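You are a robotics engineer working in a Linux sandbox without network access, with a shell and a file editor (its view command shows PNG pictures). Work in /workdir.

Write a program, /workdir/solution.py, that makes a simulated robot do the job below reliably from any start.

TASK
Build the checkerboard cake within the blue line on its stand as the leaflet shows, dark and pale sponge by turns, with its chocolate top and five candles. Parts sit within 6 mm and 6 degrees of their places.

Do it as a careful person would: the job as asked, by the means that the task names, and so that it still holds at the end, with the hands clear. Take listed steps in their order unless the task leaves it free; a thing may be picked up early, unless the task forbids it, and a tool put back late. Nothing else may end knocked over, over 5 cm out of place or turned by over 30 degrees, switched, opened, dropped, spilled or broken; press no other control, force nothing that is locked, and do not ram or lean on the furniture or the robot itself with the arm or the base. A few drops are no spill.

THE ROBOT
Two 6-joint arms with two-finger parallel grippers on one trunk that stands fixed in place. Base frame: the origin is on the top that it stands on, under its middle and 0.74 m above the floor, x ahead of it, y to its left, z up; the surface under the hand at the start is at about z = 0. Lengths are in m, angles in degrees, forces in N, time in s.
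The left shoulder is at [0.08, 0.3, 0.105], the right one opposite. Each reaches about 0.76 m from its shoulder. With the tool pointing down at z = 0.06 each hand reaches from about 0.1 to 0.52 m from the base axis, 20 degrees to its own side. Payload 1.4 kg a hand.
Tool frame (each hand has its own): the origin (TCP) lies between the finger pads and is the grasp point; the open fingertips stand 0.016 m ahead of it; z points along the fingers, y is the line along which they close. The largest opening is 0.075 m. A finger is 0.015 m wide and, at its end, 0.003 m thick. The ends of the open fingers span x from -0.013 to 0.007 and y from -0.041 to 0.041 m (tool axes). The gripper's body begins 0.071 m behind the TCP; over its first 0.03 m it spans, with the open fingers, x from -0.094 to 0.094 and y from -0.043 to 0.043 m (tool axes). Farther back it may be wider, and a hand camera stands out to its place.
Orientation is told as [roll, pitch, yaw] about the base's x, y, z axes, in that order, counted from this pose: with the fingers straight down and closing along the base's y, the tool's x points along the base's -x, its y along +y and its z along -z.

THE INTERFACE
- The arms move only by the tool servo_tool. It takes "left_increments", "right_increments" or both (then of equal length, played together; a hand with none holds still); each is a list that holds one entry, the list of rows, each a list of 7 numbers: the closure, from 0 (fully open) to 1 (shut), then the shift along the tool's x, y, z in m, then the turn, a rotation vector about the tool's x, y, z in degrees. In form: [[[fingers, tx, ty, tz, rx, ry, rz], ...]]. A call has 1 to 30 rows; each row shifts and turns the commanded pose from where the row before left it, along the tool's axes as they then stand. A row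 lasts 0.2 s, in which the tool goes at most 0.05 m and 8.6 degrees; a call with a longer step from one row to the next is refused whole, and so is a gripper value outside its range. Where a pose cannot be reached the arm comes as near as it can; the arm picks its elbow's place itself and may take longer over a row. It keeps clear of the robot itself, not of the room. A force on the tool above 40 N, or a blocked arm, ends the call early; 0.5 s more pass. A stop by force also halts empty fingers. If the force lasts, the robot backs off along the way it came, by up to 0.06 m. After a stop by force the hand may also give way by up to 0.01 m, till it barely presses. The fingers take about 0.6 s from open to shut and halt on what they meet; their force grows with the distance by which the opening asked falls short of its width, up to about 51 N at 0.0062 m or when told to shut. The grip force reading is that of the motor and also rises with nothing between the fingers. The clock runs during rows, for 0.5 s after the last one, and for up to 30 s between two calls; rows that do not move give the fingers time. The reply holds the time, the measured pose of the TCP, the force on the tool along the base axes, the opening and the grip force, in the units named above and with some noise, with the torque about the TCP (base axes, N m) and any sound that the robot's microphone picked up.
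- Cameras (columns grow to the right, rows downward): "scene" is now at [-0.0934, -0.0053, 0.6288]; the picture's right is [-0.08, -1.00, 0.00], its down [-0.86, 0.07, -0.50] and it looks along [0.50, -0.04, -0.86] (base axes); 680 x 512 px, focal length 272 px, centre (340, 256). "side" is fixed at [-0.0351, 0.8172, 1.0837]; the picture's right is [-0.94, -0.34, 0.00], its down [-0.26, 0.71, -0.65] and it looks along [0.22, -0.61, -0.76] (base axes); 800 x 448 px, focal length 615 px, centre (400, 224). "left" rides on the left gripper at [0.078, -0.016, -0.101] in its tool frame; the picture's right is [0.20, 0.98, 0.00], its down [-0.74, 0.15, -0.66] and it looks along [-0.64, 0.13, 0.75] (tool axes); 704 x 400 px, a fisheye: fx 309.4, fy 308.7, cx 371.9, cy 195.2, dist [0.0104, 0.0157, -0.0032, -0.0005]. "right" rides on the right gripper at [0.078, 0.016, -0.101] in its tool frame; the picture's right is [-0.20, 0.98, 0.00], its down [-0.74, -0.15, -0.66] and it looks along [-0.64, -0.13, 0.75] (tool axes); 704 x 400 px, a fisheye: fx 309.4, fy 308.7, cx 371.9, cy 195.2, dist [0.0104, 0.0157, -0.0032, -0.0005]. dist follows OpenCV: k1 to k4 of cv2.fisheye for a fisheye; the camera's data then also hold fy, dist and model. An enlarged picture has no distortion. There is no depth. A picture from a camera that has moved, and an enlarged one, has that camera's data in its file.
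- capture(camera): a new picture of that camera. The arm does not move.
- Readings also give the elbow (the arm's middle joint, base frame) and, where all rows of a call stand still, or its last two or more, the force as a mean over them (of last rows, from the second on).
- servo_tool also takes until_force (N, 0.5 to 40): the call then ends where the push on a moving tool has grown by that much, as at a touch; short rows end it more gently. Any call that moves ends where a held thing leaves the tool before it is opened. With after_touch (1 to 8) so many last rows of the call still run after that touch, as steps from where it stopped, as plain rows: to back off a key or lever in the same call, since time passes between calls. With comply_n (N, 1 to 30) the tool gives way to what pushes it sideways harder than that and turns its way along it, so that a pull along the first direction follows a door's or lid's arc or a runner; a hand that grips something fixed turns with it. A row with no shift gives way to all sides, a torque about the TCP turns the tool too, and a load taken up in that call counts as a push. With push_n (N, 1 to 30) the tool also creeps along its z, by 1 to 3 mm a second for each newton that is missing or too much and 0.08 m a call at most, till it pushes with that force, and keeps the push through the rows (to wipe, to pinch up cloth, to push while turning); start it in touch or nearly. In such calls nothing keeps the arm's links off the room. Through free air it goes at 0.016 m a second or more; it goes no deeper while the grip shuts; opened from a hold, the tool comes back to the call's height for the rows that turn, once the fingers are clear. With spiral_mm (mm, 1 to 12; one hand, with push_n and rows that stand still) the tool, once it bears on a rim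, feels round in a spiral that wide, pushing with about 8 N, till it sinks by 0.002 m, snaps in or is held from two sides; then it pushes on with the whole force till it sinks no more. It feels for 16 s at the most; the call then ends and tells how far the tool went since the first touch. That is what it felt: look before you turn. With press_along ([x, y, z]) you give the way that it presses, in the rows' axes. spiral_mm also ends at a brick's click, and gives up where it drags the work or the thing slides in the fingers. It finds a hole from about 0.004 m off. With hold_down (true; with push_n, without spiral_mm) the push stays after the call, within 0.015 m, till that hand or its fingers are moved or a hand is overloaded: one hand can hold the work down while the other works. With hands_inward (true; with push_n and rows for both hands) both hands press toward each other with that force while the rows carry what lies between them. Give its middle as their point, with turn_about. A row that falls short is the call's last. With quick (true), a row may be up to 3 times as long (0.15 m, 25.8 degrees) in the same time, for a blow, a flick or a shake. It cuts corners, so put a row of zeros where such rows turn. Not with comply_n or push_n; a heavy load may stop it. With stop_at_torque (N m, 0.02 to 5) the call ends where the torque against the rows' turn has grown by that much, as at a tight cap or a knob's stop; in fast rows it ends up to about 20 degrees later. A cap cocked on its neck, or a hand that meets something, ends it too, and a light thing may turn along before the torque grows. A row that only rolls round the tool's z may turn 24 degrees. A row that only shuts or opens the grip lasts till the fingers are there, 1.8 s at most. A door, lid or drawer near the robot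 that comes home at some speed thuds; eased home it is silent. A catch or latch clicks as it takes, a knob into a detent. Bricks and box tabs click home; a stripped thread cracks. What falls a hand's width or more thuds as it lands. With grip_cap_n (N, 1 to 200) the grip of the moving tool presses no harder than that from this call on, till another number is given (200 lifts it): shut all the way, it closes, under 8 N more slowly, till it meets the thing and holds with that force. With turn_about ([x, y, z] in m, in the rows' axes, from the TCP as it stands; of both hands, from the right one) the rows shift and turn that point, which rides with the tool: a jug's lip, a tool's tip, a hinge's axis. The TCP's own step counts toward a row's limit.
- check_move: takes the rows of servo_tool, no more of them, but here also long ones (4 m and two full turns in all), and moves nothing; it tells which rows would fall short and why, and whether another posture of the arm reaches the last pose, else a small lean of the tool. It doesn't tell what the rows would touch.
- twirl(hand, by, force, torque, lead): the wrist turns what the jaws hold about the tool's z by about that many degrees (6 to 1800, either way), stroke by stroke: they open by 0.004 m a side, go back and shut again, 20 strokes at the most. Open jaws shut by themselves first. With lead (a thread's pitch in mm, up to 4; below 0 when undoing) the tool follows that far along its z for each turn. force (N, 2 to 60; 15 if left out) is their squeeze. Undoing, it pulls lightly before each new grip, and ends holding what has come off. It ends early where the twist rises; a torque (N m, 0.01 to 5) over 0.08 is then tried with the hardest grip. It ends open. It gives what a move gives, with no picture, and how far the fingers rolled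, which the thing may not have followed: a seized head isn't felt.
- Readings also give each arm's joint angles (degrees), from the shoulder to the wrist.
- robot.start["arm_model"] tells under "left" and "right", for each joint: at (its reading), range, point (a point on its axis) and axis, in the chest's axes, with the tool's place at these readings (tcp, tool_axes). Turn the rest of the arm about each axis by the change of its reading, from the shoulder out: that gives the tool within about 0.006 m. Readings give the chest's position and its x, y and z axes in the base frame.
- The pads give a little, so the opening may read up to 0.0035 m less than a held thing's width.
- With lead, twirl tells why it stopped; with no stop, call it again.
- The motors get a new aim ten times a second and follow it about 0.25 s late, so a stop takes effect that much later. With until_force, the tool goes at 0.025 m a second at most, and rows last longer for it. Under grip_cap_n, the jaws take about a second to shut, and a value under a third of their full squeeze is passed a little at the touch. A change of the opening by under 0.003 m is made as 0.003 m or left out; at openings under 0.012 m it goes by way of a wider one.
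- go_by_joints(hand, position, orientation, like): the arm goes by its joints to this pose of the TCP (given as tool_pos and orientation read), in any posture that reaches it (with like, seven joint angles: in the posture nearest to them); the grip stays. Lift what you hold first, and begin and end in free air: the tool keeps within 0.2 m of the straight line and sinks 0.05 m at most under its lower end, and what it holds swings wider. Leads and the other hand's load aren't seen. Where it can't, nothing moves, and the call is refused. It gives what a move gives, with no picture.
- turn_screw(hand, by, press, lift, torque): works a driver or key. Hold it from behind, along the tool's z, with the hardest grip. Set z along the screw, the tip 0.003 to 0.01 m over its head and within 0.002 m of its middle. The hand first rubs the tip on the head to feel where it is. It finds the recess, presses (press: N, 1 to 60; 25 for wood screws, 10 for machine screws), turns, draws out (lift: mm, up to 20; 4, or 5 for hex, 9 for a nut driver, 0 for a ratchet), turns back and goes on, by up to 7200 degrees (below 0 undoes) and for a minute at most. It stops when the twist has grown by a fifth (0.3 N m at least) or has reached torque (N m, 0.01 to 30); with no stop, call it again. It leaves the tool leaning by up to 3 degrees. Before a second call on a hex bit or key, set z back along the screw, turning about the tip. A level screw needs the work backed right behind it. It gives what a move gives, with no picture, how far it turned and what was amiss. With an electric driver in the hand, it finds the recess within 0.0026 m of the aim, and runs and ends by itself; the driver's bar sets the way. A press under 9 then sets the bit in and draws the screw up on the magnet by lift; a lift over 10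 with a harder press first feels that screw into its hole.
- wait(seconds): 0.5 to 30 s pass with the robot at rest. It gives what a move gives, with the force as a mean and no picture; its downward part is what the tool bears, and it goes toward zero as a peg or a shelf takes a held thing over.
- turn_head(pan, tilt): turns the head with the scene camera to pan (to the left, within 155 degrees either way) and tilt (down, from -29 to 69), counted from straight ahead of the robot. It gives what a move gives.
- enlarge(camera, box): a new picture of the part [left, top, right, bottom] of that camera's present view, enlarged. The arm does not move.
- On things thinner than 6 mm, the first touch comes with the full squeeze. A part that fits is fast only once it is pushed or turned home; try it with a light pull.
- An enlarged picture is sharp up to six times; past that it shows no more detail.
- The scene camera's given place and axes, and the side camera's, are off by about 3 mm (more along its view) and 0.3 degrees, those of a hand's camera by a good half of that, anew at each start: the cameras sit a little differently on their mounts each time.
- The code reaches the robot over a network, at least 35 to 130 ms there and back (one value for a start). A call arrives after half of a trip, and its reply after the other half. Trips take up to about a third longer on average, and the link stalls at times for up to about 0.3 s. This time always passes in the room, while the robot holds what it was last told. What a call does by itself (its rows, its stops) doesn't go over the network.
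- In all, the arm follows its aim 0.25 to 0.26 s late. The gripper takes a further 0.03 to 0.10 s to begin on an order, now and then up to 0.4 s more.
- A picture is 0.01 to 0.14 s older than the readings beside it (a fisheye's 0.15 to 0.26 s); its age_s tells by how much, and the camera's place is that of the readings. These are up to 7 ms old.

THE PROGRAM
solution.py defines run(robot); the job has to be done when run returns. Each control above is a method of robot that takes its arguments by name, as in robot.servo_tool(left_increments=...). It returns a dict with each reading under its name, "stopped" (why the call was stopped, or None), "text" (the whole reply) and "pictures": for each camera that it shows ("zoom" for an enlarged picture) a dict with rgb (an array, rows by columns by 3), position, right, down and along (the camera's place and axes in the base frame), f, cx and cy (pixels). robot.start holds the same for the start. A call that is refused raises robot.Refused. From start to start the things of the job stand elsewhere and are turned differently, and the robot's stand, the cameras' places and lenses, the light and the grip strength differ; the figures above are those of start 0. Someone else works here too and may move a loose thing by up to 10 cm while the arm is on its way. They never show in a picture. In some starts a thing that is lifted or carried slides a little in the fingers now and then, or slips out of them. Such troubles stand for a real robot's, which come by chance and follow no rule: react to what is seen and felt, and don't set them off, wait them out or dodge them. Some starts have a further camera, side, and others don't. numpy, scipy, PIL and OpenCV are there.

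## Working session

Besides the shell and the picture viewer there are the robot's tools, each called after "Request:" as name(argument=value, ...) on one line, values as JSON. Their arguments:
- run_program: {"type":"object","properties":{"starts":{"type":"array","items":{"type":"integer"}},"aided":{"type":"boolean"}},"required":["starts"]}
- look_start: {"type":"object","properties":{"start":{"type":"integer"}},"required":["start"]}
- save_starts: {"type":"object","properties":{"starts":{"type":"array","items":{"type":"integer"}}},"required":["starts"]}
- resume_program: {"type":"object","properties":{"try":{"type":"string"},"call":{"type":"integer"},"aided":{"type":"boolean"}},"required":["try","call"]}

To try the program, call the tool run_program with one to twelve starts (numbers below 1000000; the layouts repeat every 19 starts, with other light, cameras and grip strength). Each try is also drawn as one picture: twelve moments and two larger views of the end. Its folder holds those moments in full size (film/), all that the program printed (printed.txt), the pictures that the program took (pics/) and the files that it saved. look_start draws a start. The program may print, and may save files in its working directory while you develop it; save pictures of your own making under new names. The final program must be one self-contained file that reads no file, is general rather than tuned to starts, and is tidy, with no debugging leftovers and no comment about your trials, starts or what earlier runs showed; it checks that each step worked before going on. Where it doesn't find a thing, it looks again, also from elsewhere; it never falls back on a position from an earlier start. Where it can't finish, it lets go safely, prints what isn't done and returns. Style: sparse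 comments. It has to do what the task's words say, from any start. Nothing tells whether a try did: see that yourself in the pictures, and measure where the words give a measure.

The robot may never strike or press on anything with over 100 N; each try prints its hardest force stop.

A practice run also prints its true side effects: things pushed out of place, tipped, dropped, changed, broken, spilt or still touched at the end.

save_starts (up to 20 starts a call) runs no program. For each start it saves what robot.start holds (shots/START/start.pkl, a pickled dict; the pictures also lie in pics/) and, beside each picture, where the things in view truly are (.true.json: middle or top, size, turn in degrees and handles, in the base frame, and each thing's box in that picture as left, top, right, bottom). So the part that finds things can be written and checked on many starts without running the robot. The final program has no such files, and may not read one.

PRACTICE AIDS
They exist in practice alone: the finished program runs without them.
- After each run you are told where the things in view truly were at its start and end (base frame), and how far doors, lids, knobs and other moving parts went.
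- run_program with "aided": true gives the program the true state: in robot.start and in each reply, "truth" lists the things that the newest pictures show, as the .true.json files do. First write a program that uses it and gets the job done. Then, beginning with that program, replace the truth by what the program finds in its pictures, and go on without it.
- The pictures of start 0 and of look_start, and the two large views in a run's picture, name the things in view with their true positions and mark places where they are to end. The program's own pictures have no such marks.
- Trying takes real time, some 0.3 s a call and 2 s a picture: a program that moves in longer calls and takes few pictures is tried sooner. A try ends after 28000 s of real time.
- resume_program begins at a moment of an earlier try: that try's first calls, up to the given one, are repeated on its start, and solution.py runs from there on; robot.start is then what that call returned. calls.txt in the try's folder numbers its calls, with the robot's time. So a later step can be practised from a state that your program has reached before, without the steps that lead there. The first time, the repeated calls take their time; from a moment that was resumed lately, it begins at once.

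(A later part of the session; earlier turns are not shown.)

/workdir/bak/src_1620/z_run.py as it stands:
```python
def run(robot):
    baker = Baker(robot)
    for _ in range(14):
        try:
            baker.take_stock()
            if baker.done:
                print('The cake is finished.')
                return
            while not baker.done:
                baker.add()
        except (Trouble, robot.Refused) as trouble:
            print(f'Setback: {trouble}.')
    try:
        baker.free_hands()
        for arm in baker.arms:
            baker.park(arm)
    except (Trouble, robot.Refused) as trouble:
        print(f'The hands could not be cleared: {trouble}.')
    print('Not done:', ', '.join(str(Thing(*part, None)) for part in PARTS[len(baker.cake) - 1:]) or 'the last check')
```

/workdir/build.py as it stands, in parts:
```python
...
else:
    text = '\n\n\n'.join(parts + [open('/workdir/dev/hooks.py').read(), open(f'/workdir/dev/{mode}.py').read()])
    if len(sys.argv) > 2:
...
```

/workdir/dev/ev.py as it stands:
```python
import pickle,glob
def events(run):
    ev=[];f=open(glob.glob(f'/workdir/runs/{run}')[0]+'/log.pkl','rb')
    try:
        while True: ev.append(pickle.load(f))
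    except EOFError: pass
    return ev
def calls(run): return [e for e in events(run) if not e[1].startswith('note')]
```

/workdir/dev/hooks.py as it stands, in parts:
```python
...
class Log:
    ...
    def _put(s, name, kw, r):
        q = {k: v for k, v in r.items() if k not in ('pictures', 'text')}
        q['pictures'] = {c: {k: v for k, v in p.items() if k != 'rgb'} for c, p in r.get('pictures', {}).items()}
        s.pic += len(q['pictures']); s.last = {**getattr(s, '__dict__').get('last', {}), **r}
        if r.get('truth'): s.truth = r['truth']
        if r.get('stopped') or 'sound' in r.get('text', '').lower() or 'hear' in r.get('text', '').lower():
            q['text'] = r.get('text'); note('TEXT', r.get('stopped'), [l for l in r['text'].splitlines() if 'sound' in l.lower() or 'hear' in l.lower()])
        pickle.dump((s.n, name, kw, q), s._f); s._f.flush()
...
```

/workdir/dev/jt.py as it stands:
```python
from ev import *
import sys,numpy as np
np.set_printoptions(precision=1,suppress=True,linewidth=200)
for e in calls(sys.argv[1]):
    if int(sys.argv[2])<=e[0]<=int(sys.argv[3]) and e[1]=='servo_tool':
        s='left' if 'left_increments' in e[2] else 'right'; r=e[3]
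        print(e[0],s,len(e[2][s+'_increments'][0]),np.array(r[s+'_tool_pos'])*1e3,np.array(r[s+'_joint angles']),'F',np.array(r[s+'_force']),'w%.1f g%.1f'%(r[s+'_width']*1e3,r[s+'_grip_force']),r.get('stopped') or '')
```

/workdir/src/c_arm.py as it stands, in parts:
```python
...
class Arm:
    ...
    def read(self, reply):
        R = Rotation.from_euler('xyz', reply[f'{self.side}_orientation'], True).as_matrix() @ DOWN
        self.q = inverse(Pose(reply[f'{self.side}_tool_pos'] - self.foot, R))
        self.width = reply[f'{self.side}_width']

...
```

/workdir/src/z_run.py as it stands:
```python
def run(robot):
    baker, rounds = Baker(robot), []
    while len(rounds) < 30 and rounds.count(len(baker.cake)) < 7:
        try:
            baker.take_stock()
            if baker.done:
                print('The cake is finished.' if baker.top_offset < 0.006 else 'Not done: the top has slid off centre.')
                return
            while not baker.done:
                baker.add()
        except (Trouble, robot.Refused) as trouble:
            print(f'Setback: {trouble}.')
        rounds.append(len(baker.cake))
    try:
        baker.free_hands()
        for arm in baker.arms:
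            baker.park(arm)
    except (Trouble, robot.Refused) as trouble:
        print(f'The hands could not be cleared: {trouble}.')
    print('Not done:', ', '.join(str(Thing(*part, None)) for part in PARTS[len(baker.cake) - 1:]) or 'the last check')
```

Request:
resume_program(try="029_start9", call=338, aided=true)

```text
start 9: the program ran to its end; ended at 641 s after 8 calls; force stops 0; side effects: sponge core0 broken; sponge core1 broken; sponge core2 broken; picture: runs/033_start9/film.png
truly, at the start (base frame, m): cake stand middle [0.417, -0.12, 0.034], turned -90.0 degrees; chocolate sponge round middle [0.312, -0.28, 0.027], turned -90.0 degrees; small vanilla sponge ring middle [0.24, -0.515, 0.027], turned 116.0 degrees; large chocolate sponge ring middle [0.454, 0.24, 0.027], turned -90.0 degrees; vanilla sponge round middle [0.386, -0.297, 0.027], turned -128.0 degrees; small chocolate sponge ring middle [0.277, -0.385, 0.027], turned -90.0 degrees; large vanilla sponge ring middle [0.29, 0.24, 0.027], turned -90.0 degrees; chocolate sponge round middle [0.485, -0.301, 0.027], turned 21.0 degrees; small vanilla sponge ring middle [0.292, 0.08, 0.027], turned -90.0 degrees; large chocolate sponge ring middle [0.452, 0.075, 0.027], turned -90.0 degrees; chocolate cake top middle [0.442, -0.45, 0.026], turned -90.0 degrees; birthday candle middle [0.244, -0.04, 0.054], turned -90.0 degrees; birthday candle middle [0.244, -0.085, 0.054], turned -90.0 degrees; birthday candle middle [0.244, -0.13, 0.054], turned -90.0 degrees; birthday candle middle [0.244, -0.175, 0.054], turned -90.0 degrees; birthday candle middle [0.244, -0.22, 0.054], turned -90.0 degrees
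truly, at the end (base frame, m): cake stand middle [0.417, -0.12, 0.034], turned -90.0 degrees; chocolate sponge round middle [0.42, -0.12, 0.119], turned -59.0 degrees; large chocolate sponge ring middle [0.418, -0.12, 0.119], turned -114.0 degrees; large vanilla sponge ring middle [0.417, -0.12, 0.093], turned -126.0 degrees; small vanilla sponge ring middle [0.419, -0.12, 0.119], turned -124.0 degrees; large chocolate sponge ring middle [0.417, -0.119, 0.067], turned -93.0 degrees; chocolate cake top middle [0.442, -0.45, 0.026], turned -90.0 degrees; birthday candle middle [0.244, -0.04, 0.054], turned -90.0 degrees; birthday candle middle [0.244, -0.085, 0.054], turned -90.0 degrees; birthday candle middle [0.244, -0.13, 0.054], turned -90.0 degrees; birthday candle middle [0.244, -0.175, 0.054], turned -90.0 degrees; birthday candle middle [0.244, -0.22, 0.054], turned -90.0 degrees; birch pastry board middle [0.372, -0.12, 0.017], turned -90.0 degrees; cake leaflet middle [0.644, -0.143, 0.133], turned -90.0 degrees; folded red t-shirt middle [0.229, 0.755, 0.031], turned -89.0 degrees; folded blue t-shirt middle [0.232, 0.759, 0.01], turned -91.0 degrees
until
```

```bash
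cd /workdir; cut -c1-200 runs/033*/notes.txt | head -30; cd dev; python3 jt.py 033 0 12
```

```text
c0 p1 PLAN nudge 0.79 [ 1.1 14.4 20. ]
c2 p2   cake 0.76 64.51 [0.9 0.3 0.4] [0.5 0.4] [0.4 0.2 0.2] | true [ 417. -120.   34.] t0 miss [ 0.9 -3.   0.4]
c2 p2   last 0.9 58.24 [ 0.   0.3 -0. ] rel [ 1.7  0.7 52. ] -0.0 [0.2 0.1 0. ] | true [ 419. -120.  119.] t0 miss [ 1.4 -1.7  0.4]
c3 p2     off [-0.3  1.8  2.8] [ 0.2 -0.  -0.5  0.2  0.1 -0.2] [-0.1 -0.3  0.8  0.2  0.4  0.3]
c4 p2     off [ 0.1 -0.1  0.7] [ 0.  -0.2  0.2 -0.2 -0.1 -0. ] [ 0.  -0.3  0.5  0.3  0.5  0.1]
c5 p2     eased [-0.4  0.2 -1.4] [ 0.   0.   0.2 -0.1  0.  -0. ]
c8 p3   cake 0.74 130.21 [ 0.7 -0.9 -0.7] [ 0.2 -0.1] [0.2 0.2 0.2] | true [ 417. -120.   34.] t0 miss [ 1.7 -3.8 -0.3]
c8 p3   last 0.97 86.86 [ 0.3  0.  -0. ] rel [ 2.   0.8 52. ] 0.0 [0.1 0.1 0. ] | true [ 419. -120.  119.] t0 miss [ 2.  -3.1 -0.3]
c8 p3   seat 0.48 24.11 [-0.  -0.   0.8] 0.39 [100. 100. 100.] | true [ 420. -120.  119.] t0 miss [ 1.1 -3.1  0.5]Traceback (most recent call last):
  File "/workdir/dev/jt.py", line 4, in <module>
    for e in calls(sys.argv[1]):
             ~~~~~^^^^^^^^^^^^^
  File "/workdir/dev/ev.py", line 8, in calls
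    def calls(run): return [e for e in events(run) if not e[1].startswith('note')]
                                       ~~~~~~^^^^^
  File "/workdir/dev/ev.py", line 3, in events
    ev=[];f=open(glob.glob(f'/workdir/runs/{run}')[0]+'/log.pkl','rb')
                 ~~~~~~~~~~~~~~~~~~~~~~~~~~~~~~~~~^^^
IndexError: list index out of range
```

```bash
cd /workdir; for d in runs/02[5-9]*; do n=$(grep -c "PLAN" $d/notes.txt 2>/dev/null); t=$(grep "TEXT" $d/notes.txt 2>/dev/null | cut -c1-150 | sed 's/^c[0-9]* p[0-9]* TEXT//' | sort | uniq -c | tr '\n' ';'); echo "${d:5} $n $t"; done | cut -c1-330
```

```text
025_start15 5 
026_start0 21 
026_start14 6 
026_start3 8 
026_start8 14       1  stopped in row 5 (right hand): the held thing left the tool; the commanded pose is now the measured one [];
027_start0 15       2  stopped in row 4 (right hand): the held thing left the tool; the commanded pose is now the measured one [];
027_start1 7       1  stopped in row 4 (right hand): the held thing left the tool; the commanded pose is now the measured one [];
027_start11 4 
027_start13 4       1  stopped in row 4 (right hand): the held thing left the tool; the commanded pose is now the measured one [];
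027_start14 15       1  stopped in row 4 (right hand): the held thing left the tool; the commanded pose is now the measured one [];
027_start17 10       2  stopped in row 4 (right hand): the held thing left the tool; the commanded pose is now the measured one [];
027_start2 2 
027_start3 18       1  stopped in row 2 (right hand): the held thing left the tool; the commanded pose is now the measured one [];      3  stopped in row 4 (right hand): the held thing left the tool; the commanded pose is now the measured one [];
027_start5 15       2  stopped in row 4 (right hand): the held thing left the tool; the commanded pose is now the measured one [];
027_start7 18       1  stopped in row 4 (right hand): the held thing left the tool; the commanded pose is now the measured one [];
027_start8 18       1  stopped in row 18 (right hand): the held thing left the tool; the commanded pose is now the measured one ['heard: thud'];      1  stopped in row 4 (right hand): the held thing left the tool; the commanded pose is now the measured one [];
027_start9 7       1  stopped in row 5 (left hand): the held thing left the tool; the commanded pose is now the measured one [];
028_start1 0 
028_start11 0 
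028_start13 0 
029_start0 19       1  stopped in row 2 (right hand): the held thing left the tool; the commanded pose is now the measured one [];      1  stopped in row 3 (right hand): the held thing left the tool; the commanded pose is now the measured one [];      2  stopped in row 4 (right hand): the held thing left the tool; the commanded 
029_start1 10       1  stopped in row 2 (right hand): the held thing left the tool; the commanded pose is now the measured one [];      1  stopped in row 3 (right hand): the held thing left the tool; the commanded pose is now the measured one [];
029_start11 9       1  stopped in row 3 (right hand): the held thing left the tool; the commanded pose is now the measured one [];      2  stopped in row 4 (right hand): the held thing left the tool; the commanded pose is now the measured one [];
029_start12 22       2  stopped in row 2 (right hand): the held thing left the tool; the commanded pose is now the measured one [];      2  stopped in row 3 (right hand): the held thing left the tool; the commanded pose is now the measured one [];      1  stopped in row 4 (right hand): the held thing left the tool; the commanded
029_start13 6       2  stopped in row 3 (right hand): the held thing left the tool; the commanded pose is now the measured one [];
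029_start17 17       1  stopped in row 1 (right hand): the held thing left the tool; the commanded pose is now the measured one [];      3  stopped in row 2 (right hand): the held thing left the tool; the commanded pose is now the measured one [];      1  stopped in row 3 (right hand): the held thing left the tool; the commanded
029_start2 18       5  stopped in row 2 (right hand): the held thing left the tool; the commanded pose is now the measured one [];      1  stopped in row 3 (right hand): the held thing left the tool; the commanded pose is now the measured one [];
029_start3 21       1  stopped in row 2 (right hand): the held thing left the tool; the commanded pose is now the measured one [];      1  stopped in row 3 (right hand): the held thing left the tool; the commanded pose is now the measured one [];      2  stopped in row 4 (right hand): the held thing left the tool; the commanded 
029_start4 2 
029_start5 16       2  stopped in row 2 (right hand): the held thing left the tool; the commanded pose is now the measured one [];      3  stopped in row 3 (right hand): the held thing left the tool; the commanded pose is now the measured one [];
029_start7 8       1  stopped in row 2 (right hand): the held thing left the tool; the commanded pose is now the measured one [];
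029_start9 11       2  stopped in row 2 (right hand): the held thing left the tool; the commanded pose is now the measured one [];      2  stopped in row 3 (right hand): the held thing left the tool; the commanded pose is now the measured one [];
```

```bash
cd /workdir; python3 - <<'E'
s=open('/workdir/dev/hooks.py').read()
s=s.replace("        if r.get('stopped') or 'sound'","        still = name == 'servo_tool' and not any(any(row[1:]) for k, v in kw.items() if 'incr' in k for row in v[0])\n        if r.get('stopped') and not still or 'sound'")
open('/workdir/dev/hooks.py','w').write(s)
E
python3 build.py x_full; cat dev/brief.sh
```

```text
x_full 1618 lines
#!/bin/bash
# brief.sh RUN : one line per part
for d in /workdir/runs/$1*; do echo "== $d"; sed -E 's/ +/ /g; s/\[ /[/g; s/ \]/]/g' $d/notes.txt | awk '/ error /{n++; next} / down /{ if(n) printf " E%d", n; n=0; $1=$2=$3=""; printf "%s", substr($0,3); next} / seat /{ $1=$2=""; sub(/\] \[[^]]*\] \| /,"] "); sub(/miss.*/,""); printf "%s", $0; next} /slid\?/{printf " slid?"; next} /PLAN/{ if(n) printf " E%d",n; n=0; sub(/PLAN /,""); sub(/ lean.*/,""); printf "\n%s", $0} /TROUBLE|CRASH/{ if(n) printf " E%d",n; n=0; printf "\n  %s", substr($0,1,110)} END{print ""}' | cut -c1-${2:-260}; done
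```

Request:
run_program(starts=[20,32,23,26,31,25,28,30,27,29,37,41], aided=true)

```text
start 20: the program ran to its end; ended at 370 s after 201 calls; force stops 0; side effects: none; picture: runs/034_start20/film.png
truly, at the start (base frame, m): cake stand middle [0.417, -0.07, 0.034], turned -90.0 degrees; chocolate sponge round middle [0.312, -0.23, 0.027], turned -90.0 degrees; small vanilla sponge ring middle [0.224, -0.469, 0.027], turned -146.0 degrees; large chocolate sponge ring middle [0.454, 0.29, 0.027], turned -90.0 degrees; vanilla sponge round middle [0.386, -0.212, 0.027], turned -46.0 degrees; small chocolate sponge ring middle [0.169, -0.298, 0.02], turned 84.0 degrees; large vanilla sponge ring middle [0.29, 0.29, 0.027], turned -90.0 degrees; chocolate sponge round middle [0.464, -0.284, 0.027], turned 1.0 degrees; small vanilla sponge ring middle [0.292, 0.13, 0.027], turned -90.0 degrees; large chocolate sponge ring middle [0.452, 0.125, 0.027], turned -90.0 degrees; chocolate cake top middle [0.442, -0.4, 0.026], turned -90.0 degrees; birthday candle middle [0.244, 0.01, 0.054], turned -90.0 degrees; birthday candle middle [0.244, -0.035, 0.054], turned -90.0 degrees; birthday candle middle [0.244, -0.08, 0.054], turned -90.0 degrees; birthday candle middle [0.244, -0.125, 0.054], turned -90.0 degrees; birthday candle middle [0.244, -0.17, 0.054], turned -90.0 degrees
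truly, at the end (base frame, m): cake stand middle [0.417, -0.07, 0.034], turned -90.0 degrees; chocolate sponge round middle [0.312, -0.23, 0.027], turned -90.0 degrees; small vanilla sponge ring middle [0.419, -0.071, 0.067], turned -62.0 degrees; large chocolate sponge ring middle [0.418, -0.071, 0.067], turned -125.0 degrees; vanilla sponge round middle [0.386, -0.212, 0.027], turned -46.0 degrees; small chocolate sponge ring middle [0.169, -0.298, 0.02], turned 84.0 degrees; large vanilla sponge ring middle [0.418, -0.07, 0.093], turned -124.0 degrees; chocolate sponge round middle [0.42, -0.07, 0.067], turned 49.0 degrees; small vanilla sponge ring middle [0.292, 0.13, 0.027], turned -90.0 degrees; large chocolate sponge ring middle [0.452, 0.125, 0.027], turned -90.0 degrees; chocolate cake top middle [0.442, -0.4, 0.026], turned -90.0 degrees; birthday candle middle [0.244, 0.01, 0.054], turned -90.0 degrees; birthday candle middle [0.244, -0.035, 0.054], turned -90.0 degrees; birthday candle middle [0.244, -0.08, 0.054], turned -90.0 degrees; birthday candle middle [0.244, -0.125, 0.054], turned -90.0 degrees; birthday candle middle [0.244, -0.17, 0.054], turned -90.0 degrees
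4 the left hand is held up
4 row 1 steps farther than a row can; nothing moved
4 row 1 steps farther than a row can; nothing moved
4 row 1 steps farther than a row can; nothing moved
gave up

start 32: the program ran to its end; ended at 409 s after 230 calls; force stops 0; side effects: none; picture: runs/034_start32/film.png
truly, at the start (base frame, m): cake stand middle [0.412, -0.056, 0.034], turned -90.0 degrees; chocolate sponge round middle [0.308, -0.217, 0.027], turned -90.0 degrees; small vanilla sponge ring middle [0.275, -0.442, 0.027], turned -90.0 degrees; large chocolate sponge ring middle [0.447, 0.304, 0.027], turned -90.0 degrees; vanilla sponge round middle [0.393, -0.216, 0.027], turned -90.0 degrees; small chocolate sponge ring middle [0.183, -0.316, 0.022], turned -55.0 degrees; large vanilla sponge ring middle [0.283, 0.303, 0.027], turned -90.0 degrees; chocolate sponge round middle [0.467, -0.214, 0.027], turned 28.0 degrees; small vanilla sponge ring middle [0.286, 0.143, 0.027], turned -90.0 degrees; large chocolate sponge ring middle [0.446, 0.139, 0.027], turned -90.0 degrees; chocolate cake top middle [0.439, -0.386, 0.026], turned -90.0 degrees; birthday candle middle [0.239, 0.023, 0.054], turned -90.0 degrees; birthday candle middle [0.239, -0.022, 0.054], turned -90.0 degrees; birthday candle middle [0.239, -0.067, 0.054], turned -90.0 degrees; birthday candle middle [0.24, -0.112, 0.054], turned -90.0 degrees; birthday candle middle [0.24, -0.157, 0.054], turned -90.0 degrees
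truly, at the end (base frame, m): cake stand middle [0.412, -0.056, 0.034], turned -90.0 degrees; chocolate sponge round middle [0.308, -0.217, 0.027], turned -90.0 degrees; small vanilla sponge ring middle [0.412, -0.058, 0.067], turned -22.0 degrees; large chocolate sponge ring middle [0.412, -0.057, 0.067], turned -125.0 degrees; vanilla sponge round middle [0.393, -0.217, 0.027], turned -90.0 degrees; small chocolate sponge ring middle [0.183, -0.316, 0.022], turned -55.0 degrees; large vanilla sponge ring middle [0.414, -0.056, 0.093], turned -150.0 degrees; chocolate sponge round middle [0.412, -0.057, 0.067], turned 63.0 degrees; small vanilla sponge ring middle [0.286, 0.143, 0.027], turned -90.0 degrees; large chocolate sponge ring middle [0.446, 0.139, 0.027], turned -90.0 degrees; chocolate cake top middle [0.439, -0.386, 0.026], turned -90.0 degrees; birthday candle middle [0.239, 0.023, 0.054], turned -90.0 degrees; birthday candle middle [0.239, -0.022, 0.054], turned -90.0 degrees; birthday candle middle [0.239, -0.067, 0.054], turned -90.0 degrees; birthday candle middle [0.24, -0.112, 0.054], turned -90.0 degrees; birthday candle middle [0.24, -0.157, 0.054], turned -90.0 degrees
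1 the pale small ring is not where it was
4 the left hand is held up
4 row 1 steps farther than a row can; nothing moved
4 row 1 steps farther than a row can; nothing moved
4 row 1 steps farther than a row can; nothing moved
gave up

start 23: the program ran to its end; ended at 1077 s after 605 calls; force stops 0; side effects: none; picture: runs/034_start23/film.png
truly, at the start (base frame, m): cake stand middle [0.417, -0.07, 0.034], turned -90.0 degrees; chocolate sponge round middle [0.312, -0.23, 0.027], turned -90.0 degrees; small vanilla sponge ring middle [0.237, -0.458, 0.027], turned 94.0 degrees; large chocolate sponge ring middle [0.454, 0.29, 0.027], turned -90.0 degrees; vanilla sponge round middle [0.409, -0.287, 0.027], turned 93.0 degrees; small chocolate sponge ring middle [0.203, -0.331, 0.025], turned 67.0 degrees; large vanilla sponge ring middle [0.29, 0.29, 0.027], turned -90.0 degrees; chocolate sponge round middle [0.489, -0.249, 0.027], turned 76.0 degrees; small vanilla sponge ring middle [0.292, 0.13, 0.027], turned -90.0 degrees; large chocolate sponge ring middle [0.452, 0.125, 0.027], turned -90.0 degrees; chocolate cake top middle [0.442, -0.4, 0.026], turned -90.0 degrees; birthday candle middle [0.244, 0.01, 0.054], turned -90.0 degrees; birthday candle middle [0.244, -0.035, 0.054], turned -90.0 degrees; birthday candle middle [0.244, -0.08, 0.054], turned -90.0 degrees; birthday candle middle [0.244, -0.125, 0.054], turned -90.0 degrees; birthday candle middle [0.244, -0.17, 0.054], turned -90.0 degrees
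truly, at the end (base frame, m): cake stand middle [0.417, -0.07, 0.034], turned -90.0 degrees; chocolate sponge round middle [0.417, -0.072, 0.067], turned -54.0 degrees; small vanilla sponge ring middle [0.416, -0.072, 0.067], turned 165.0 degrees; large chocolate sponge ring middle [0.416, -0.071, 0.067], turned -125.0 degrees; vanilla sponge round middle [0.418, -0.071, 0.093], turned 128.0 degrees; small chocolate sponge ring middle [0.418, -0.07, 0.093], turned 60.0 degrees; large vanilla sponge ring middle [0.417, -0.07, 0.093], turned -126.0 degrees; chocolate sponge round middle [0.418, -0.068, 0.119], turned 111.0 degrees; small vanilla sponge ring middle [0.418, -0.069, 0.119], turned -114.0 degrees; large chocolate sponge ring middle [0.417, -0.07, 0.119], turned -102.0 degrees; chocolate cake top middle [0.415, -0.069, 0.144], turned -18.0 degrees; birthday candle middle [0.431, -0.017, 0.172], turned -74.0 degrees; birthday candle middle [0.371, -0.037, 0.172], turned -95.0 degrees; birthday candle middle [0.469, -0.069, 0.172], turned -105.0 degrees; birthday candle middle [0.371, -0.1, 0.172], turned -84.0 degrees; birthday candle middle [0.431, -0.12, 0.172], turned -94.0 degrees
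9 the dark top has not stayed in its place
finished 2.7

start 26: the program ran to its end; ended at 1082 s after 599 calls; force stops 0; side effects: none; picture: runs/034_start26/film.png
truly, at the start (base frame, m): cake stand middle [0.417, -0.12, 0.034], turned -90.0 degrees; chocolate sponge round middle [0.312, -0.28, 0.027], turned -90.0 degrees; small vanilla sponge ring middle [0.19, -0.498, 0.023], turned 175.0 degrees; large chocolate sponge ring middle [0.454, 0.24, 0.027], turned -90.0 degrees; vanilla sponge round middle [0.39, -0.287, 0.027], turned 170.0 degrees; small chocolate sponge ring middle [0.19, -0.362, 0.022], turned 140.0 degrees; large vanilla sponge ring middle [0.29, 0.24, 0.027], turned -90.0 degrees; chocolate sponge round middle [0.477, -0.306, 0.027], turned 2.0 degrees; small vanilla sponge ring middle [0.292, 0.08, 0.027], turned -90.0 degrees; large chocolate sponge ring middle [0.452, 0.075, 0.027], turned -90.0 degrees; chocolate cake top middle [0.442, -0.45, 0.026], turned -90.0 degrees; birthday candle middle [0.244, -0.04, 0.054], turned -90.0 degrees; birthday candle middle [0.244, -0.085, 0.054], turned -90.0 degrees; birthday candle middle [0.244, -0.13, 0.054], turned -90.0 degrees; birthday candle middle [0.244, -0.175, 0.054], turned -90.0 degrees; birthday candle middle [0.244, -0.22, 0.054], turned -90.0 degrees
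truly, at the end (base frame, m): cake stand middle [0.417, -0.12, 0.034], turned -90.0 degrees; chocolate sponge round middle [0.418, -0.121, 0.067], turned -43.0 degrees; small vanilla sponge ring middle [0.417, -0.119, 0.119], turned -89.0 degrees; large chocolate sponge ring middle [0.417, -0.119, 0.119], turned -162.0 degrees; vanilla sponge round middle [0.419, -0.12, 0.093], turned -153.0 degrees; small chocolate sponge ring middle [0.418, -0.119, 0.093], turned -60.0 degrees; large vanilla sponge ring middle [0.417, -0.12, 0.093], turned -125.0 degrees; chocolate sponge round middle [0.418, -0.119, 0.119], turned 37.0 degrees; small vanilla sponge ring middle [0.418, -0.12, 0.067], turned -123.0 degrees; large chocolate sponge ring middle [0.418, -0.12, 0.067], turned -91.0 degrees; chocolate cake top middle [0.416, -0.12, 0.144], turned -17.0 degrees; birthday candle middle [0.434, -0.171, 0.172], turned -108.0 degrees; birthday candle middle [0.47, -0.119, 0.172], turned -106.0 degrees; birthday candle middle [0.431, -0.069, 0.172], turned -83.0 degrees; birthday candle middle [0.371, -0.089, 0.172], turned -72.0 degrees; birthday candle middle [0.373, -0.153, 0.172], turned -61.0 degrees
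finished 1.7

start 31: the program ran to its end; ended at 385 s after 205 calls; force stops 0; side effects: none; picture: runs/034_start31/film.png
truly, at the start (base frame, m): cake stand middle [0.417, -0.07, 0.034], turned -90.0 degrees; chocolate sponge round middle [0.312, -0.23, 0.027], turned -90.0 degrees; small vanilla sponge ring middle [0.191, -0.464, 0.023], turned 146.0 degrees; large chocolate sponge ring middle [0.454, 0.29, 0.027], turned -90.0 degrees; vanilla sponge round middle [0.414, -0.208, 0.027], turned 101.0 degrees; small chocolate sponge ring middle [0.206, -0.309, 0.026], turned 88.0 degrees; large vanilla sponge ring middle [0.29, 0.29, 0.027], turned -90.0 degrees; chocolate sponge round middle [0.487, -0.277, 0.027], turned -2.0 degrees; small vanilla sponge ring middle [0.292, 0.13, 0.027], turned -90.0 degrees; large chocolate sponge ring middle [0.452, 0.125, 0.027], turned -90.0 degrees; chocolate cake top middle [0.442, -0.4, 0.026], turned -90.0 degrees; birthday candle middle [0.244, 0.01, 0.054], turned -90.0 degrees; birthday candle middle [0.244, -0.035, 0.054], turned -90.0 degrees; birthday candle middle [0.244, -0.08, 0.054], turned -90.0 degrees; birthday candle middle [0.244, -0.125, 0.054], turned -90.0 degrees; birthday candle middle [0.244, -0.17, 0.054], turned -90.0 degrees
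truly, at the end (base frame, m): cake stand middle [0.417, -0.07, 0.034], turned -90.0 degrees; chocolate sponge round middle [0.312, -0.23, 0.027], turned -90.0 degrees; small vanilla sponge ring middle [0.417, -0.07, 0.067], turned -105.0 degrees; large chocolate sponge ring middle [0.454, 0.29, 0.027], turned -90.0 degrees; vanilla sponge round middle [0.414, -0.208, 0.027], turned 101.0 degrees; small chocolate sponge ring middle [0.206, -0.309, 0.026], turned 88.0 degrees; large vanilla sponge ring middle [0.418, -0.069, 0.093], turned -125.0 degrees; chocolate sponge round middle [0.418, -0.069, 0.067], turned 45.0 degrees; small vanilla sponge ring middle [0.292, 0.13, 0.027], turned -90.0 degrees; large chocolate sponge ring middle [0.417, -0.07, 0.067], turned -126.0 degrees; chocolate cake top middle [0.442, -0.4, 0.026], turned -90.0 degrees; birthday candle middle [0.244, 0.01, 0.054], turned -90.0 degrees; birthday candle middle [0.244, -0.035, 0.054], turned -90.0 degrees; birthday candle middle [0.244, -0.08, 0.054], turned -90.0 degrees; birthday candle middle [0.244, -0.125, 0.054], turned -90.0 degrees; birthday candle middle [0.244, -0.17, 0.054], turned -90.0 degrees
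4 the left hand is held up
4 row 1 steps farther than a row can; nothing moved
4 row 1 steps farther than a row can; nothing moved
4 row 1 steps farther than a row can; nothing moved
gave up

start 25: the program ran to its end; ended at 934 s after 574 calls; force stops 0; side effects: none; picture: runs/034_start25/film.png
truly, at the start (base frame, m): cake stand middle [0.417, -0.27, 0.034], turned -90.0 degrees; chocolate sponge round middle [0.312, -0.43, 0.027], turned -90.0 degrees; small vanilla sponge ring middle [0.231, -0.669, 0.027], turned 16.0 degrees; large chocolate sponge ring middle [0.454, 0.09, 0.027], turned -90.0 degrees; vanilla sponge round middle [0.406, -0.485, 0.027], turned -8.0 degrees; small chocolate sponge ring middle [0.145, -0.498, 0.013], turned 104.0 degrees; large vanilla sponge ring middle [0.29, 0.09, 0.027], turned -90.0 degrees; chocolate sponge round middle [0.486, -0.462, 0.027], turned 136.0 degrees; small vanilla sponge ring middle [0.292, -0.07, 0.027], turned -90.0 degrees; large chocolate sponge ring middle [0.452, -0.075, 0.027], turned -90.0 degrees; chocolate cake top middle [0.442, -0.6, 0.026], turned -90.0 degrees; birthday candle middle [0.244, -0.19, 0.054], turned -90.0 degrees; birthday candle middle [0.244, -0.235, 0.054], turned -90.0 degrees; birthday candle middle [0.244, -0.28, 0.054], turned -90.0 degrees; birthday candle middle [0.244, -0.325, 0.054], turned -90.0 degrees; birthday candle middle [0.244, -0.37, 0.054], turned -90.0 degrees
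truly, at the end (base frame, m): cake stand middle [0.417, -0.27, 0.034], turned -90.0 degrees; chocolate sponge round middle [0.418, -0.271, 0.067], turned -43.0 degrees; small vanilla sponge ring middle [0.418, -0.27, 0.119], turned 89.0 degrees; large chocolate sponge ring middle [0.418, -0.269, 0.119], turned -114.0 degrees; vanilla sponge round middle [0.42, -0.271, 0.093], turned 39.0 degrees; small chocolate sponge ring middle [0.419, -0.271, 0.093], turned -172.0 degrees; large vanilla sponge ring middle [0.418, -0.27, 0.093], turned -154.0 degrees; chocolate sponge round middle [0.417, -0.269, 0.119], turned 177.0 degrees; small vanilla sponge ring middle [0.418, -0.27, 0.067], turned -127.0 degrees; large chocolate sponge ring middle [0.418, -0.271, 0.067], turned -117.0 degrees; chocolate cake top middle [0.416, -0.27, 0.144], turned -17.0 degrees; birthday candle middle [0.47, -0.269, 0.172], turned -112.0 degrees; birthday candle middle [0.434, -0.321, 0.172], turned -118.0 degrees; birthday candle middle [0.373, -0.303, 0.172], turned -72.0 degrees; birthday candle middle [0.372, -0.239, 0.172], turned -24.0 degrees; birthday candle middle [0.432, -0.219, 0.172], turned -10.0 degrees
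finished 1.3

start 28: the program ran to its end; ended at 1031 s after 595 calls; force stops 0; side effects: none; picture: runs/034_start28/film.png
truly, at the start (base frame, m): cake stand middle [0.417, -0.12, 0.034], turned -90.0 degrees; chocolate sponge round middle [0.312, -0.28, 0.027], turned -90.0 degrees; small vanilla sponge ring middle [0.24, -0.515, 0.027], turned 116.0 degrees; large chocolate sponge ring middle [0.454, 0.24, 0.027], turned -90.0 degrees; vanilla sponge round middle [0.386, -0.297, 0.027], turned -128.0 degrees; small chocolate sponge ring middle [0.277, -0.385, 0.027], turned -90.0 degrees; large vanilla sponge ring middle [0.29, 0.24, 0.027], turned -90.0 degrees; chocolate sponge round middle [0.485, -0.301, 0.027], turned 21.0 degrees; small vanilla sponge ring middle [0.292, 0.08, 0.027], turned -90.0 degrees; large chocolate sponge ring middle [0.452, 0.075, 0.027], turned -90.0 degrees; chocolate cake top middle [0.442, -0.45, 0.026], turned -90.0 degrees; birthday candle middle [0.244, -0.04, 0.054], turned -90.0 degrees; birthday candle middle [0.244, -0.085, 0.054], turned -90.0 degrees; birthday candle middle [0.244, -0.13, 0.054], turned -90.0 degrees; birthday candle middle [0.244, -0.175, 0.054], turned -90.0 degrees; birthday candle middle [0.244, -0.22, 0.054], turned -90.0 degrees
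truly, at the end (base frame, m): cake stand middle [0.417, -0.12, 0.034], turned -90.0 degrees; chocolate sponge round middle [0.416, -0.12, 0.119], turned -54.0 degrees; small vanilla sponge ring middle [0.417, -0.12, 0.067], turned -169.0 degrees; large chocolate sponge ring middle [0.417, -0.121, 0.119], turned -138.0 degrees; vanilla sponge round middle [0.418, -0.119, 0.093], turned -92.0 degrees; small chocolate sponge ring middle [0.418, -0.12, 0.093], turned -42.0 degrees; large vanilla sponge ring middle [0.417, -0.12, 0.093], turned -125.0 degrees; chocolate sponge round middle [0.418, -0.12, 0.067], turned 59.0 degrees; small vanilla sponge ring middle [0.416, -0.121, 0.119], turned -124.0 degrees; large chocolate sponge ring middle [0.416, -0.119, 0.067], turned -90.0 degrees; chocolate cake top middle [0.417, -0.121, 0.144], turned -18.0 degrees; birthday candle middle [0.434, -0.172, 0.172], turned -109.0 degrees; birthday candle middle [0.47, -0.121, 0.172], turned -108.0 degrees; birthday candle middle [0.433, -0.07, 0.172], turned -84.0 degrees; birthday candle middle [0.373, -0.09, 0.172], turned -83.0 degrees; birthday candle middle [0.373, -0.153, 0.172], turned -60.0 degrees
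9 the right arm was stopped: stopped in row 18 (right hand): the held thing left the tool; the command
finished 1.5

start 30: the program ran to its end; ended at 1052 s after 587 calls; force stops 0; side effects: none; picture: runs/034_start30/film.png
truly, at the start (base frame, m): cake stand middle [0.417, -0.07, 0.034], turned -90.0 degrees; chocolate sponge round middle [0.312, -0.23, 0.027], turned -90.0 degrees; small vanilla sponge ring middle [0.176, -0.435, 0.021], turned 161.0 degrees; large chocolate sponge ring middle [0.454, 0.29, 0.027], turned -90.0 degrees; vanilla sponge round middle [0.381, -0.214, 0.027], turned -26.0 degrees; small chocolate sponge ring middle [0.217, -0.297, 0.027], turned -176.0 degrees; large vanilla sponge ring middle [0.29, 0.29, 0.027], turned -90.0 degrees; chocolate sponge round middle [0.483, -0.259, 0.027], turned 140.0 degrees; small vanilla sponge ring middle [0.292, 0.13, 0.027], turned -90.0 degrees; large chocolate sponge ring middle [0.452, 0.125, 0.027], turned -90.0 degrees; chocolate cake top middle [0.442, -0.4, 0.026], turned -90.0 degrees; birthday candle middle [0.244, 0.01, 0.054], turned -90.0 degrees; birthday candle middle [0.244, -0.035, 0.054], turned -90.0 degrees; birthday candle middle [0.244, -0.08, 0.054], turned -90.0 degrees; birthday candle middle [0.244, -0.125, 0.054], turned -90.0 degrees; birthday candle middle [0.244, -0.17, 0.054], turned -90.0 degrees
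truly, at the end (base frame, m): cake stand middle [0.417, -0.07, 0.034], turned -90.0 degrees; chocolate sponge round middle [0.418, -0.069, 0.067], turned -54.0 degrees; small vanilla sponge ring middle [0.418, -0.07, 0.119], turned -54.0 degrees; large chocolate sponge ring middle [0.418, -0.07, 0.119], turned -126.0 degrees; vanilla sponge round middle [0.418, -0.071, 0.093], turned 9.0 degrees; small chocolate sponge ring middle [0.417, -0.071, 0.093], turned -80.0 degrees; large vanilla sponge ring middle [0.418, -0.071, 0.093], turned -126.0 degrees; chocolate sponge round middle [0.419, -0.071, 0.119], turned -173.0 degrees; small vanilla sponge ring middle [0.417, -0.069, 0.067], turned -112.0 degrees; large chocolate sponge ring middle [0.418, -0.069, 0.067], turned -125.0 degrees; chocolate cake top middle [0.417, -0.071, 0.144], turned -18.0 degrees; birthday candle middle [0.471, -0.071, 0.172], turned -113.0 degrees; birthday candle middle [0.374, -0.103, 0.172], turned -109.0 degrees; birthday candle middle [0.433, -0.019, 0.172], turned -93.0 degrees; birthday candle middle [0.373, -0.04, 0.172], turned -94.0 degrees; birthday candle middle [0.434, -0.122, 0.172], turned -83.0 degrees
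finished 0.8

start 27: the program ran to its end; ended at 1130 s after 667 calls; force stops 0; side effects: none; picture: runs/034_start27/film.png
truly, at the start (base frame, m): cake stand middle [0.415, -0.191, 0.034], turned -90.0 degrees; chocolate sponge round middle [0.31, -0.351, 0.027], turned -90.0 degrees; small vanilla sponge ring middle [0.19, -0.579, 0.023], turned -89.0 degrees; large chocolate sponge ring middle [0.452, 0.169, 0.027], turned -90.0 degrees; vanilla sponge round middle [0.389, -0.38, 0.027], turned -60.0 degrees; small chocolate sponge ring middle [0.166, -0.431, 0.02], turned 11.0 degrees; large vanilla sponge ring middle [0.288, 0.169, 0.027], turned -90.0 degrees; chocolate sponge round middle [0.467, -0.329, 0.027], turned -167.0 degrees; small vanilla sponge ring middle [0.29, 0.009, 0.027], turned -90.0 degrees; large chocolate sponge ring middle [0.45, 0.004, 0.027], turned -90.0 degrees; chocolate cake top middle [0.439, -0.521, 0.026], turned -90.0 degrees; birthday candle middle [0.242, -0.111, 0.054], turned -90.0 degrees; birthday candle middle [0.242, -0.156, 0.054], turned -90.0 degrees; birthday candle middle [0.242, -0.201, 0.054], turned -90.0 degrees; birthday candle middle [0.242, -0.246, 0.054], turned -90.0 degrees; birthday candle middle [0.242, -0.291, 0.054], turned -90.0 degrees
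truly, at the end (base frame, m): cake stand middle [0.415, -0.191, 0.034], turned -90.0 degrees; chocolate sponge round middle [0.415, -0.191, 0.067], turned -42.0 degrees; small vanilla sponge ring middle [0.415, -0.191, 0.119], turned 7.0 degrees; large chocolate sponge ring middle [0.415, -0.19, 0.119], turned -142.0 degrees; vanilla sponge round middle [0.413, -0.19, 0.093], turned -12.0 degrees; small chocolate sponge ring middle [0.414, -0.191, 0.093], turned 130.0 degrees; large vanilla sponge ring middle [0.414, -0.191, 0.093], turned -118.0 degrees; chocolate sponge round middle [0.415, -0.19, 0.119], turned -117.0 degrees; small vanilla sponge ring middle [0.415, -0.191, 0.067], turned -126.0 degrees; large chocolate sponge ring middle [0.415, -0.191, 0.067], turned -117.0 degrees; chocolate cake top middle [0.416, -0.191, 0.144], turned -18.0 degrees; birthday candle middle [0.432, -0.14, 0.172], turned -96.0 degrees; birthday candle middle [0.47, -0.191, 0.172], turned -98.0 degrees; birthday candle middle [0.433, -0.242, 0.172], turned -84.0 degrees; birthday candle middle [0.372, -0.159, 0.172], turned -106.0 degrees; birthday candle middle [0.372, -0.223, 0.172], turned -23.0 degrees
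8 the dark round is not where it was
9 the dark top has not stayed in its place
finished 0.7

start 29: the program ran to its end; ended at 462 s after 241 calls; force stops 0; side effects: none; picture: runs/034_start29/film.png
truly, at the start (base frame, m): cake stand middle [0.417, -0.07, 0.034], turned -90.0 degrees; chocolate sponge round middle [0.312, -0.23, 0.027], turned -90.0 degrees; small vanilla sponge ring middle [0.277, -0.455, 0.027], turned -90.0 degrees; large chocolate sponge ring middle [0.454, 0.29, 0.027], turned -90.0 degrees; vanilla sponge round middle [0.382, -0.23, 0.027], turned 1.0 degrees; small chocolate sponge ring middle [0.201, -0.332, 0.025], turned 89.0 degrees; large vanilla sponge ring middle [0.29, 0.29, 0.027], turned -90.0 degrees; chocolate sponge round middle [0.479, -0.252, 0.027], turned -166.0 degrees; small vanilla sponge ring middle [0.292, 0.13, 0.027], turned -90.0 degrees; large chocolate sponge ring middle [0.452, 0.125, 0.027], turned -90.0 degrees; chocolate cake top middle [0.442, -0.4, 0.026], turned -90.0 degrees; birthday candle middle [0.244, 0.01, 0.054], turned -90.0 degrees; birthday candle middle [0.244, -0.035, 0.054], turned -90.0 degrees; birthday candle middle [0.244, -0.08, 0.054], turned -90.0 degrees; birthday candle middle [0.244, -0.125, 0.054], turned -90.0 degrees; birthday candle middle [0.244, -0.17, 0.054], turned -90.0 degrees
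truly, at the end (base frame, m): cake stand middle [0.417, -0.07, 0.034], turned -90.0 degrees; chocolate sponge round middle [0.418, -0.069, 0.067], turned -52.0 degrees; small vanilla sponge ring middle [0.418, -0.07, 0.067], turned -17.0 degrees; large chocolate sponge ring middle [0.454, 0.29, 0.027], turned -90.0 degrees; vanilla sponge round middle [0.382, -0.23, 0.027], turned 1.0 degrees; small chocolate sponge ring middle [0.201, -0.332, 0.025], turned 89.0 degrees; large vanilla sponge ring middle [0.418, -0.071, 0.093], turned -126.0 degrees; chocolate sponge round middle [0.479, -0.252, 0.027], turned -166.0 degrees; small vanilla sponge ring middle [0.292, 0.13, 0.027], turned -90.0 degrees; large chocolate sponge ring middle [0.417, -0.07, 0.067], turned -124.0 degrees; chocolate cake top middle [0.442, -0.4, 0.026], turned -90.0 degrees; birthday candle middle [0.244, 0.01, 0.054], turned -90.0 degrees; birthday candle middle [0.244, -0.035, 0.054], turned -90.0 degrees; birthday candle middle [0.244, -0.08, 0.054], turned -90.0 degrees; birthday candle middle [0.244, -0.125, 0.054], turned -90.0 degrees; birthday candle middle [0.244, -0.17, 0.054], turned -90.0 degrees
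4 row 1 steps farther than a row can; nothing moved
4 the left hand is held up
4 row 1 steps farther than a row can; nothing moved
4 row 1 steps farther than a row can; nothing moved
4 row 1 steps farther than a row can; nothing moved
gave up

start 37: the program ran to its end; ended at 1152 s after 651 calls; force stops 0; side effects: none; picture: runs/034_start37/film.png
truly, at the start (base frame, m): cake stand middle [0.412, -0.051, 0.034], turned -89.0 degrees; chocolate sponge round middle [0.309, -0.212, 0.027], turned -89.0 degrees; small vanilla sponge ring middle [0.276, -0.438, 0.027], turned -89.0 degrees; large chocolate sponge ring middle [0.445, 0.309, 0.027], turned -89.0 degrees; vanilla sponge round middle [0.407, -0.225, 0.027], turned -133.0 degrees; small chocolate sponge ring middle [0.275, -0.318, 0.027], turned -89.0 degrees; large vanilla sponge ring middle [0.281, 0.307, 0.027], turned -89.0 degrees; chocolate sponge round middle [0.497, -0.228, 0.027], turned 89.0 degrees; small vanilla sponge ring middle [0.285, 0.147, 0.027], turned -89.0 degrees; large chocolate sponge ring middle [0.445, 0.144, 0.027], turned -89.0 degrees; chocolate cake top middle [0.44, -0.381, 0.026], turned -89.0 degrees; birthday candle middle [0.238, 0.027, 0.054], turned -89.0 degrees; birthday candle middle [0.239, -0.018, 0.054], turned -89.0 degrees; birthday candle middle [0.239, -0.063, 0.054], turned -89.0 degrees; birthday candle middle [0.24, -0.108, 0.054], turned -89.0 degrees; birthday candle middle [0.24, -0.153, 0.054], turned -89.0 degrees
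truly, at the end (base frame, m): cake stand middle [0.412, -0.051, 0.034], turned -89.0 degrees; chocolate sponge round middle [0.412, -0.051, 0.067], turned -51.0 degrees; small vanilla sponge ring middle [0.412, -0.051, 0.067], turned -19.0 degrees; large chocolate sponge ring middle [0.412, -0.051, 0.119], turned -150.0 degrees; vanilla sponge round middle [0.415, -0.049, 0.093], turned -100.0 degrees; small chocolate sponge ring middle [0.414, -0.05, 0.093], turned -43.0 degrees; large vanilla sponge ring middle [0.413, -0.051, 0.093], turned -151.0 degrees; chocolate sponge round middle [0.412, -0.052, 0.119], turned 126.0 degrees; small vanilla sponge ring middle [0.412, -0.052, 0.119], turned -113.0 degrees; large chocolate sponge ring middle [0.413, -0.051, 0.067], turned -127.0 degrees; chocolate cake top middle [0.412, -0.052, 0.144], turned -18.0 degrees; birthday candle middle [0.466, -0.052, 0.172], turned -106.0 degrees; birthday candle middle [0.368, -0.084, 0.172], turned -110.0 degrees; birthday candle middle [0.368, -0.02, 0.172], turned -84.0 degrees; birthday candle middle [0.429, -0.001, 0.172], turned -93.0 degrees; birthday candle middle [0.429, -0.104, 0.172], turned -85.0 degrees
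8 the dark round has not stayed in its place
finished 1.4

start 41: the program ran to its end; ended at 1097 s after 632 calls; force stops 0; side effects: none; picture: runs/034_start41/film.png
truly, at the start (base frame, m): cake stand middle [0.416, -0.058, 0.034], turned -90.0 degrees; chocolate sponge round middle [0.311, -0.218, 0.027], turned -90.0 degrees; small vanilla sponge ring middle [0.223, -0.454, 0.027], turned -40.0 degrees; large chocolate sponge ring middle [0.453, 0.302, 0.027], turned -90.0 degrees; vanilla sponge round middle [0.373, -0.254, 0.027], turned 6.0 degrees; small chocolate sponge ring middle [0.276, -0.323, 0.027], turned -90.0 degrees; large vanilla sponge ring middle [0.289, 0.302, 0.027], turned -90.0 degrees; chocolate sponge round middle [0.484, -0.262, 0.027], turned -132.0 degrees; small vanilla sponge ring middle [0.291, 0.142, 0.027], turned -90.0 degrees; large chocolate sponge ring middle [0.451, 0.137, 0.027], turned -90.0 degrees; chocolate cake top middle [0.441, -0.388, 0.026], turned -90.0 degrees; birthday candle middle [0.243, 0.022, 0.054], turned -90.0 degrees; birthday candle middle [0.243, -0.023, 0.054], turned -90.0 degrees; birthday candle middle [0.243, -0.068, 0.054], turned -90.0 degrees; birthday candle middle [0.243, -0.113, 0.054], turned -90.0 degrees; birthday candle middle [0.243, -0.158, 0.054], turned -90.0 degrees
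truly, at the end (base frame, m): cake stand middle [0.416, -0.058, 0.034], turned -90.0 degrees; chocolate sponge round middle [0.416, -0.058, 0.067], turned -70.0 degrees; small vanilla sponge ring middle [0.416, -0.059, 0.067], turned 31.0 degrees; large chocolate sponge ring middle [0.414, -0.059, 0.067], turned -123.0 degrees; vanilla sponge round middle [0.417, -0.057, 0.093], turned 41.0 degrees; small chocolate sponge ring middle [0.417, -0.058, 0.093], turned -53.0 degrees; large vanilla sponge ring middle [0.417, -0.058, 0.093], turned -126.0 degrees; chocolate sponge round middle [0.418, -0.058, 0.119], turned -96.0 degrees; small vanilla sponge ring middle [0.417, -0.059, 0.119], turned -114.0 degrees; large chocolate sponge ring middle [0.416, -0.059, 0.119], turned -113.0 degrees; chocolate cake top middle [0.415, -0.059, 0.144], turned -19.0 degrees; birthday candle middle [0.47, -0.06, 0.172], turned -117.0 degrees; birthday candle middle [0.432, -0.008, 0.172], turned -71.0 degrees; birthday candle middle [0.372, -0.027, 0.172], turned -83.0 degrees; birthday candle middle [0.372, -0.091, 0.172], turned -95.0 degrees; birthday candle middle [0.431, -0.111, 0.172], turned -83.0 degrees
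9 the cake is not where it was
finished 1.3
```

```bash
cd /workdir; for s in 20 32 31 29 23; do echo == $s; grep -A7 "PLAN dark small" runs/034_start$s/notes.txt | grep -v stand | head -8 | cut -c1-190; done; cd dev; n=$(grep "PLAN dark small" ../runs/034_start31/notes.txt | head -1 | cut -d' ' -f1 | tr -d c); python3 jt.py 034_start31 $n $((n+12))
```

```text
== 20
c173 p68 [646s cpu 25] PLAN dark small ring left 4.31 lean 36.0 None
c178 p70   locate dark small ring 0.97 78.7 [2.3 2.6 9.2] [-8.7  1.3] [0.2 1.  0.6] | true [ 169. -298.   20.] t9 miss [ 5.9 -0.1 11.4]
c179 p70     off [33.3 30.6 81. ] [  4.  -11.3   3.7   3.4  -0.8   1. ] [ 0.1  0.6  0.3  0.4  0.2 -0.2]
c180 p70 TROUBLE the left hand is held up
c182 p70 TROUBLE row 1 steps farther than a row can; nothing moved
c186 p72   cake 0.73 157.0 [-1.3  0.1  1.7] [-0.3 -0. ] [0.5 0.1 0.5] | true [417. -70.  34.] t0 miss [ 5.3 -0.   1.7]
== 32
c202 p79 [720s cpu 29] PLAN dark small ring left 5.29 lean 40.0 None
c207 p81   locate dark small ring 1.0 48.0 [ 4.8 -0.6  4.7] [-11.1   1.4] [0.4 3.6 1.8] | true [ 183. -316.   22.] t12 miss [ 5.  -0.3 10.1]
c208 p81     off [33.  30.5 76.7] [  3.7 -11.2   4.9   2.4  -0.2   0.7] [-0.2  0.3  0.4  0.6 -0.2  0.3]
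c209 p81 TROUBLE the left hand is held up
c211 p81 TROUBLE row 1 steps farther than a row can; nothing moved
c215 p83   cake 0.7 183.32 [-4.8  0.6  5.2] [-0.  -0.1] [0.5 0.1 0.5] | true [412. -56.  34.] t0 miss [ 1.3 -1.6  5.2]
== 31
c177 p70 [671s cpu 24] PLAN dark small ring left 4.65 lean 36.0 None
c182 p72   locate dark small ring 0.95 124.12 [-2.7 -5.2 14.9] [-16.5   0.9] [0.1 0.4 0.3] | true [ 206. -309.   26.] t17 miss [-0.3 -2.2 11.1]
c183 p72     off [27.  29.9 80.6] [  3.3 -11.7   5.2   2.5  -0.8   1.3] [-0.   0.6 -0.1  0.6  0.3 -0.1]
c184 p72 TROUBLE the left hand is held up
c186 p72 TROUBLE row 1 steps farther than a row can; nothing moved
c190 p74   cake 0.71 134.9 [ 4.4 -0.3 -4.6] [-0.  -0.2] [0.6 0.1 0.6] | true [417. -70.  34.] t0 miss [ 2.1  2.9 -4.6]
== 29
c192 p74 [722s cpu 27] PLAN dark small ring left 6.41 lean 44.0 None
c197 p76   locate dark small ring 0.96 89.62 [ 6.1 -4.5  7. ] [-14.8   1.1] [0.2 0.9 0.5] | true [ 201. -332.   25.] t15 miss [ 9.7 -4.4 10.4]
c198 p76     off [40.3 40.6 81.2] [ 4.8 -9.2 -1.6 10.2 -1.3  1.9] [ 0.2 -0.2  1.6 -0.2  0.2 -0.4]
c199 p76 TROUBLE row 1 steps farther than a row can; nothing moved
c206 p78   cake 0.93 271.1 [-2.3  0.3  2.5] [-0.1 -0.2] [0.4 0.1 0.4] | true [417. -70.  34.] t0 miss [4.6 0.9 2.5]
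c206 p78   last 0.96 145.0 [-0.  -0.2 -0. ] rel [ 0.3 -1.1 26. ] -0.0 [0.1 0.1 0. ] | true [418. -71.  93.] t0 miss [3.8 0.6 2.5]
--
c212 p81 [783s cpu 38] PLAN dark small ring left 9.39 lean 44.0 None
== 23
c157 p65 [589s cpu 29] PLAN dark small ring right 5.16 lean 4.0 [ 0.4 -0.2  0. ]
c162 p67   locate dark small ring 0.92 142.0 [ 1.9 -0.6  3.6] [-14.5   0.9] [0.1 0.1 0.2] | true [ 203. -331.   25.] t16 miss [ 2.  -4.6  5.2]
c163 p67     off [ 0.3 -0.3 -0.4] [-0.3  0.1  0.  -0.1  0.2  0.2] [ 0.1  0.1 -0.1  0.1 -0.  -0.1]
c164 p68   locate dark small ring 0.93 142.35 [ 0.4 -0.2  0. ] [-14.7   1. ] [0.1 0.1 0.2] | true [ 203. -331.   25.] t16 miss [ 2.3 -4.8  5.2]
c165 p68     off [ 0.4 -1.4  1. ] [-0.1 -0.2 -0.   0.  -0.4  0.1] [-0.   0.1 -0.1  0.   0.  -0.1]
c166 p68     off [-0.  -1.   0.5] [-0.  -0.  -0.1  0.1 -0.3  0. ] [-0.1  0.  -0.1  0.  -0.1 -0. ]
c167 p69   locate dark small ring 0.77 102.81 [ 1.5  2.3 -0.6] [-12.7   1.5] [0.1 0.1 0.2] | true [ 204. -330.   25.] t14 miss [ 3.3 -3.3  4.8]
--
178 right 11 [  59.  -576.2  232.1] [-90.5 -21.6   0.  103.4  58.5  89.   -1.8] F [0.6 1.1 0.2] w52.5 g0.0 
179 left 17 [ 213.2 -280.   154.1] [ 79.   49.7   0.   36.7  48.4 101.2  -9.7] F [-0.1 -3.   0.6] w11.9 g0.1 
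183 left 11 [ 214.5 -284.4  154.4] [ 79.1  49.2   0.   38.3  46.  101.5 -10.1] F [ 0.3 -3.4  1.5] w11.9 g0.0 
184 left 11 [ 214.8 -285.9  153.7] [ 79.   49.4   0.   38.2  45.6 101.4 -10.3] F [-1.6  9.6 -2.8] w11.9 g0.1 
185 right 11 [ 267.6 -483.2  229.8] [-41.7 -21.4   0.  103.7  58.3  88.8  -2.5] F [ 0.1 -0.3  0.1] w52.5 g0.0 
```

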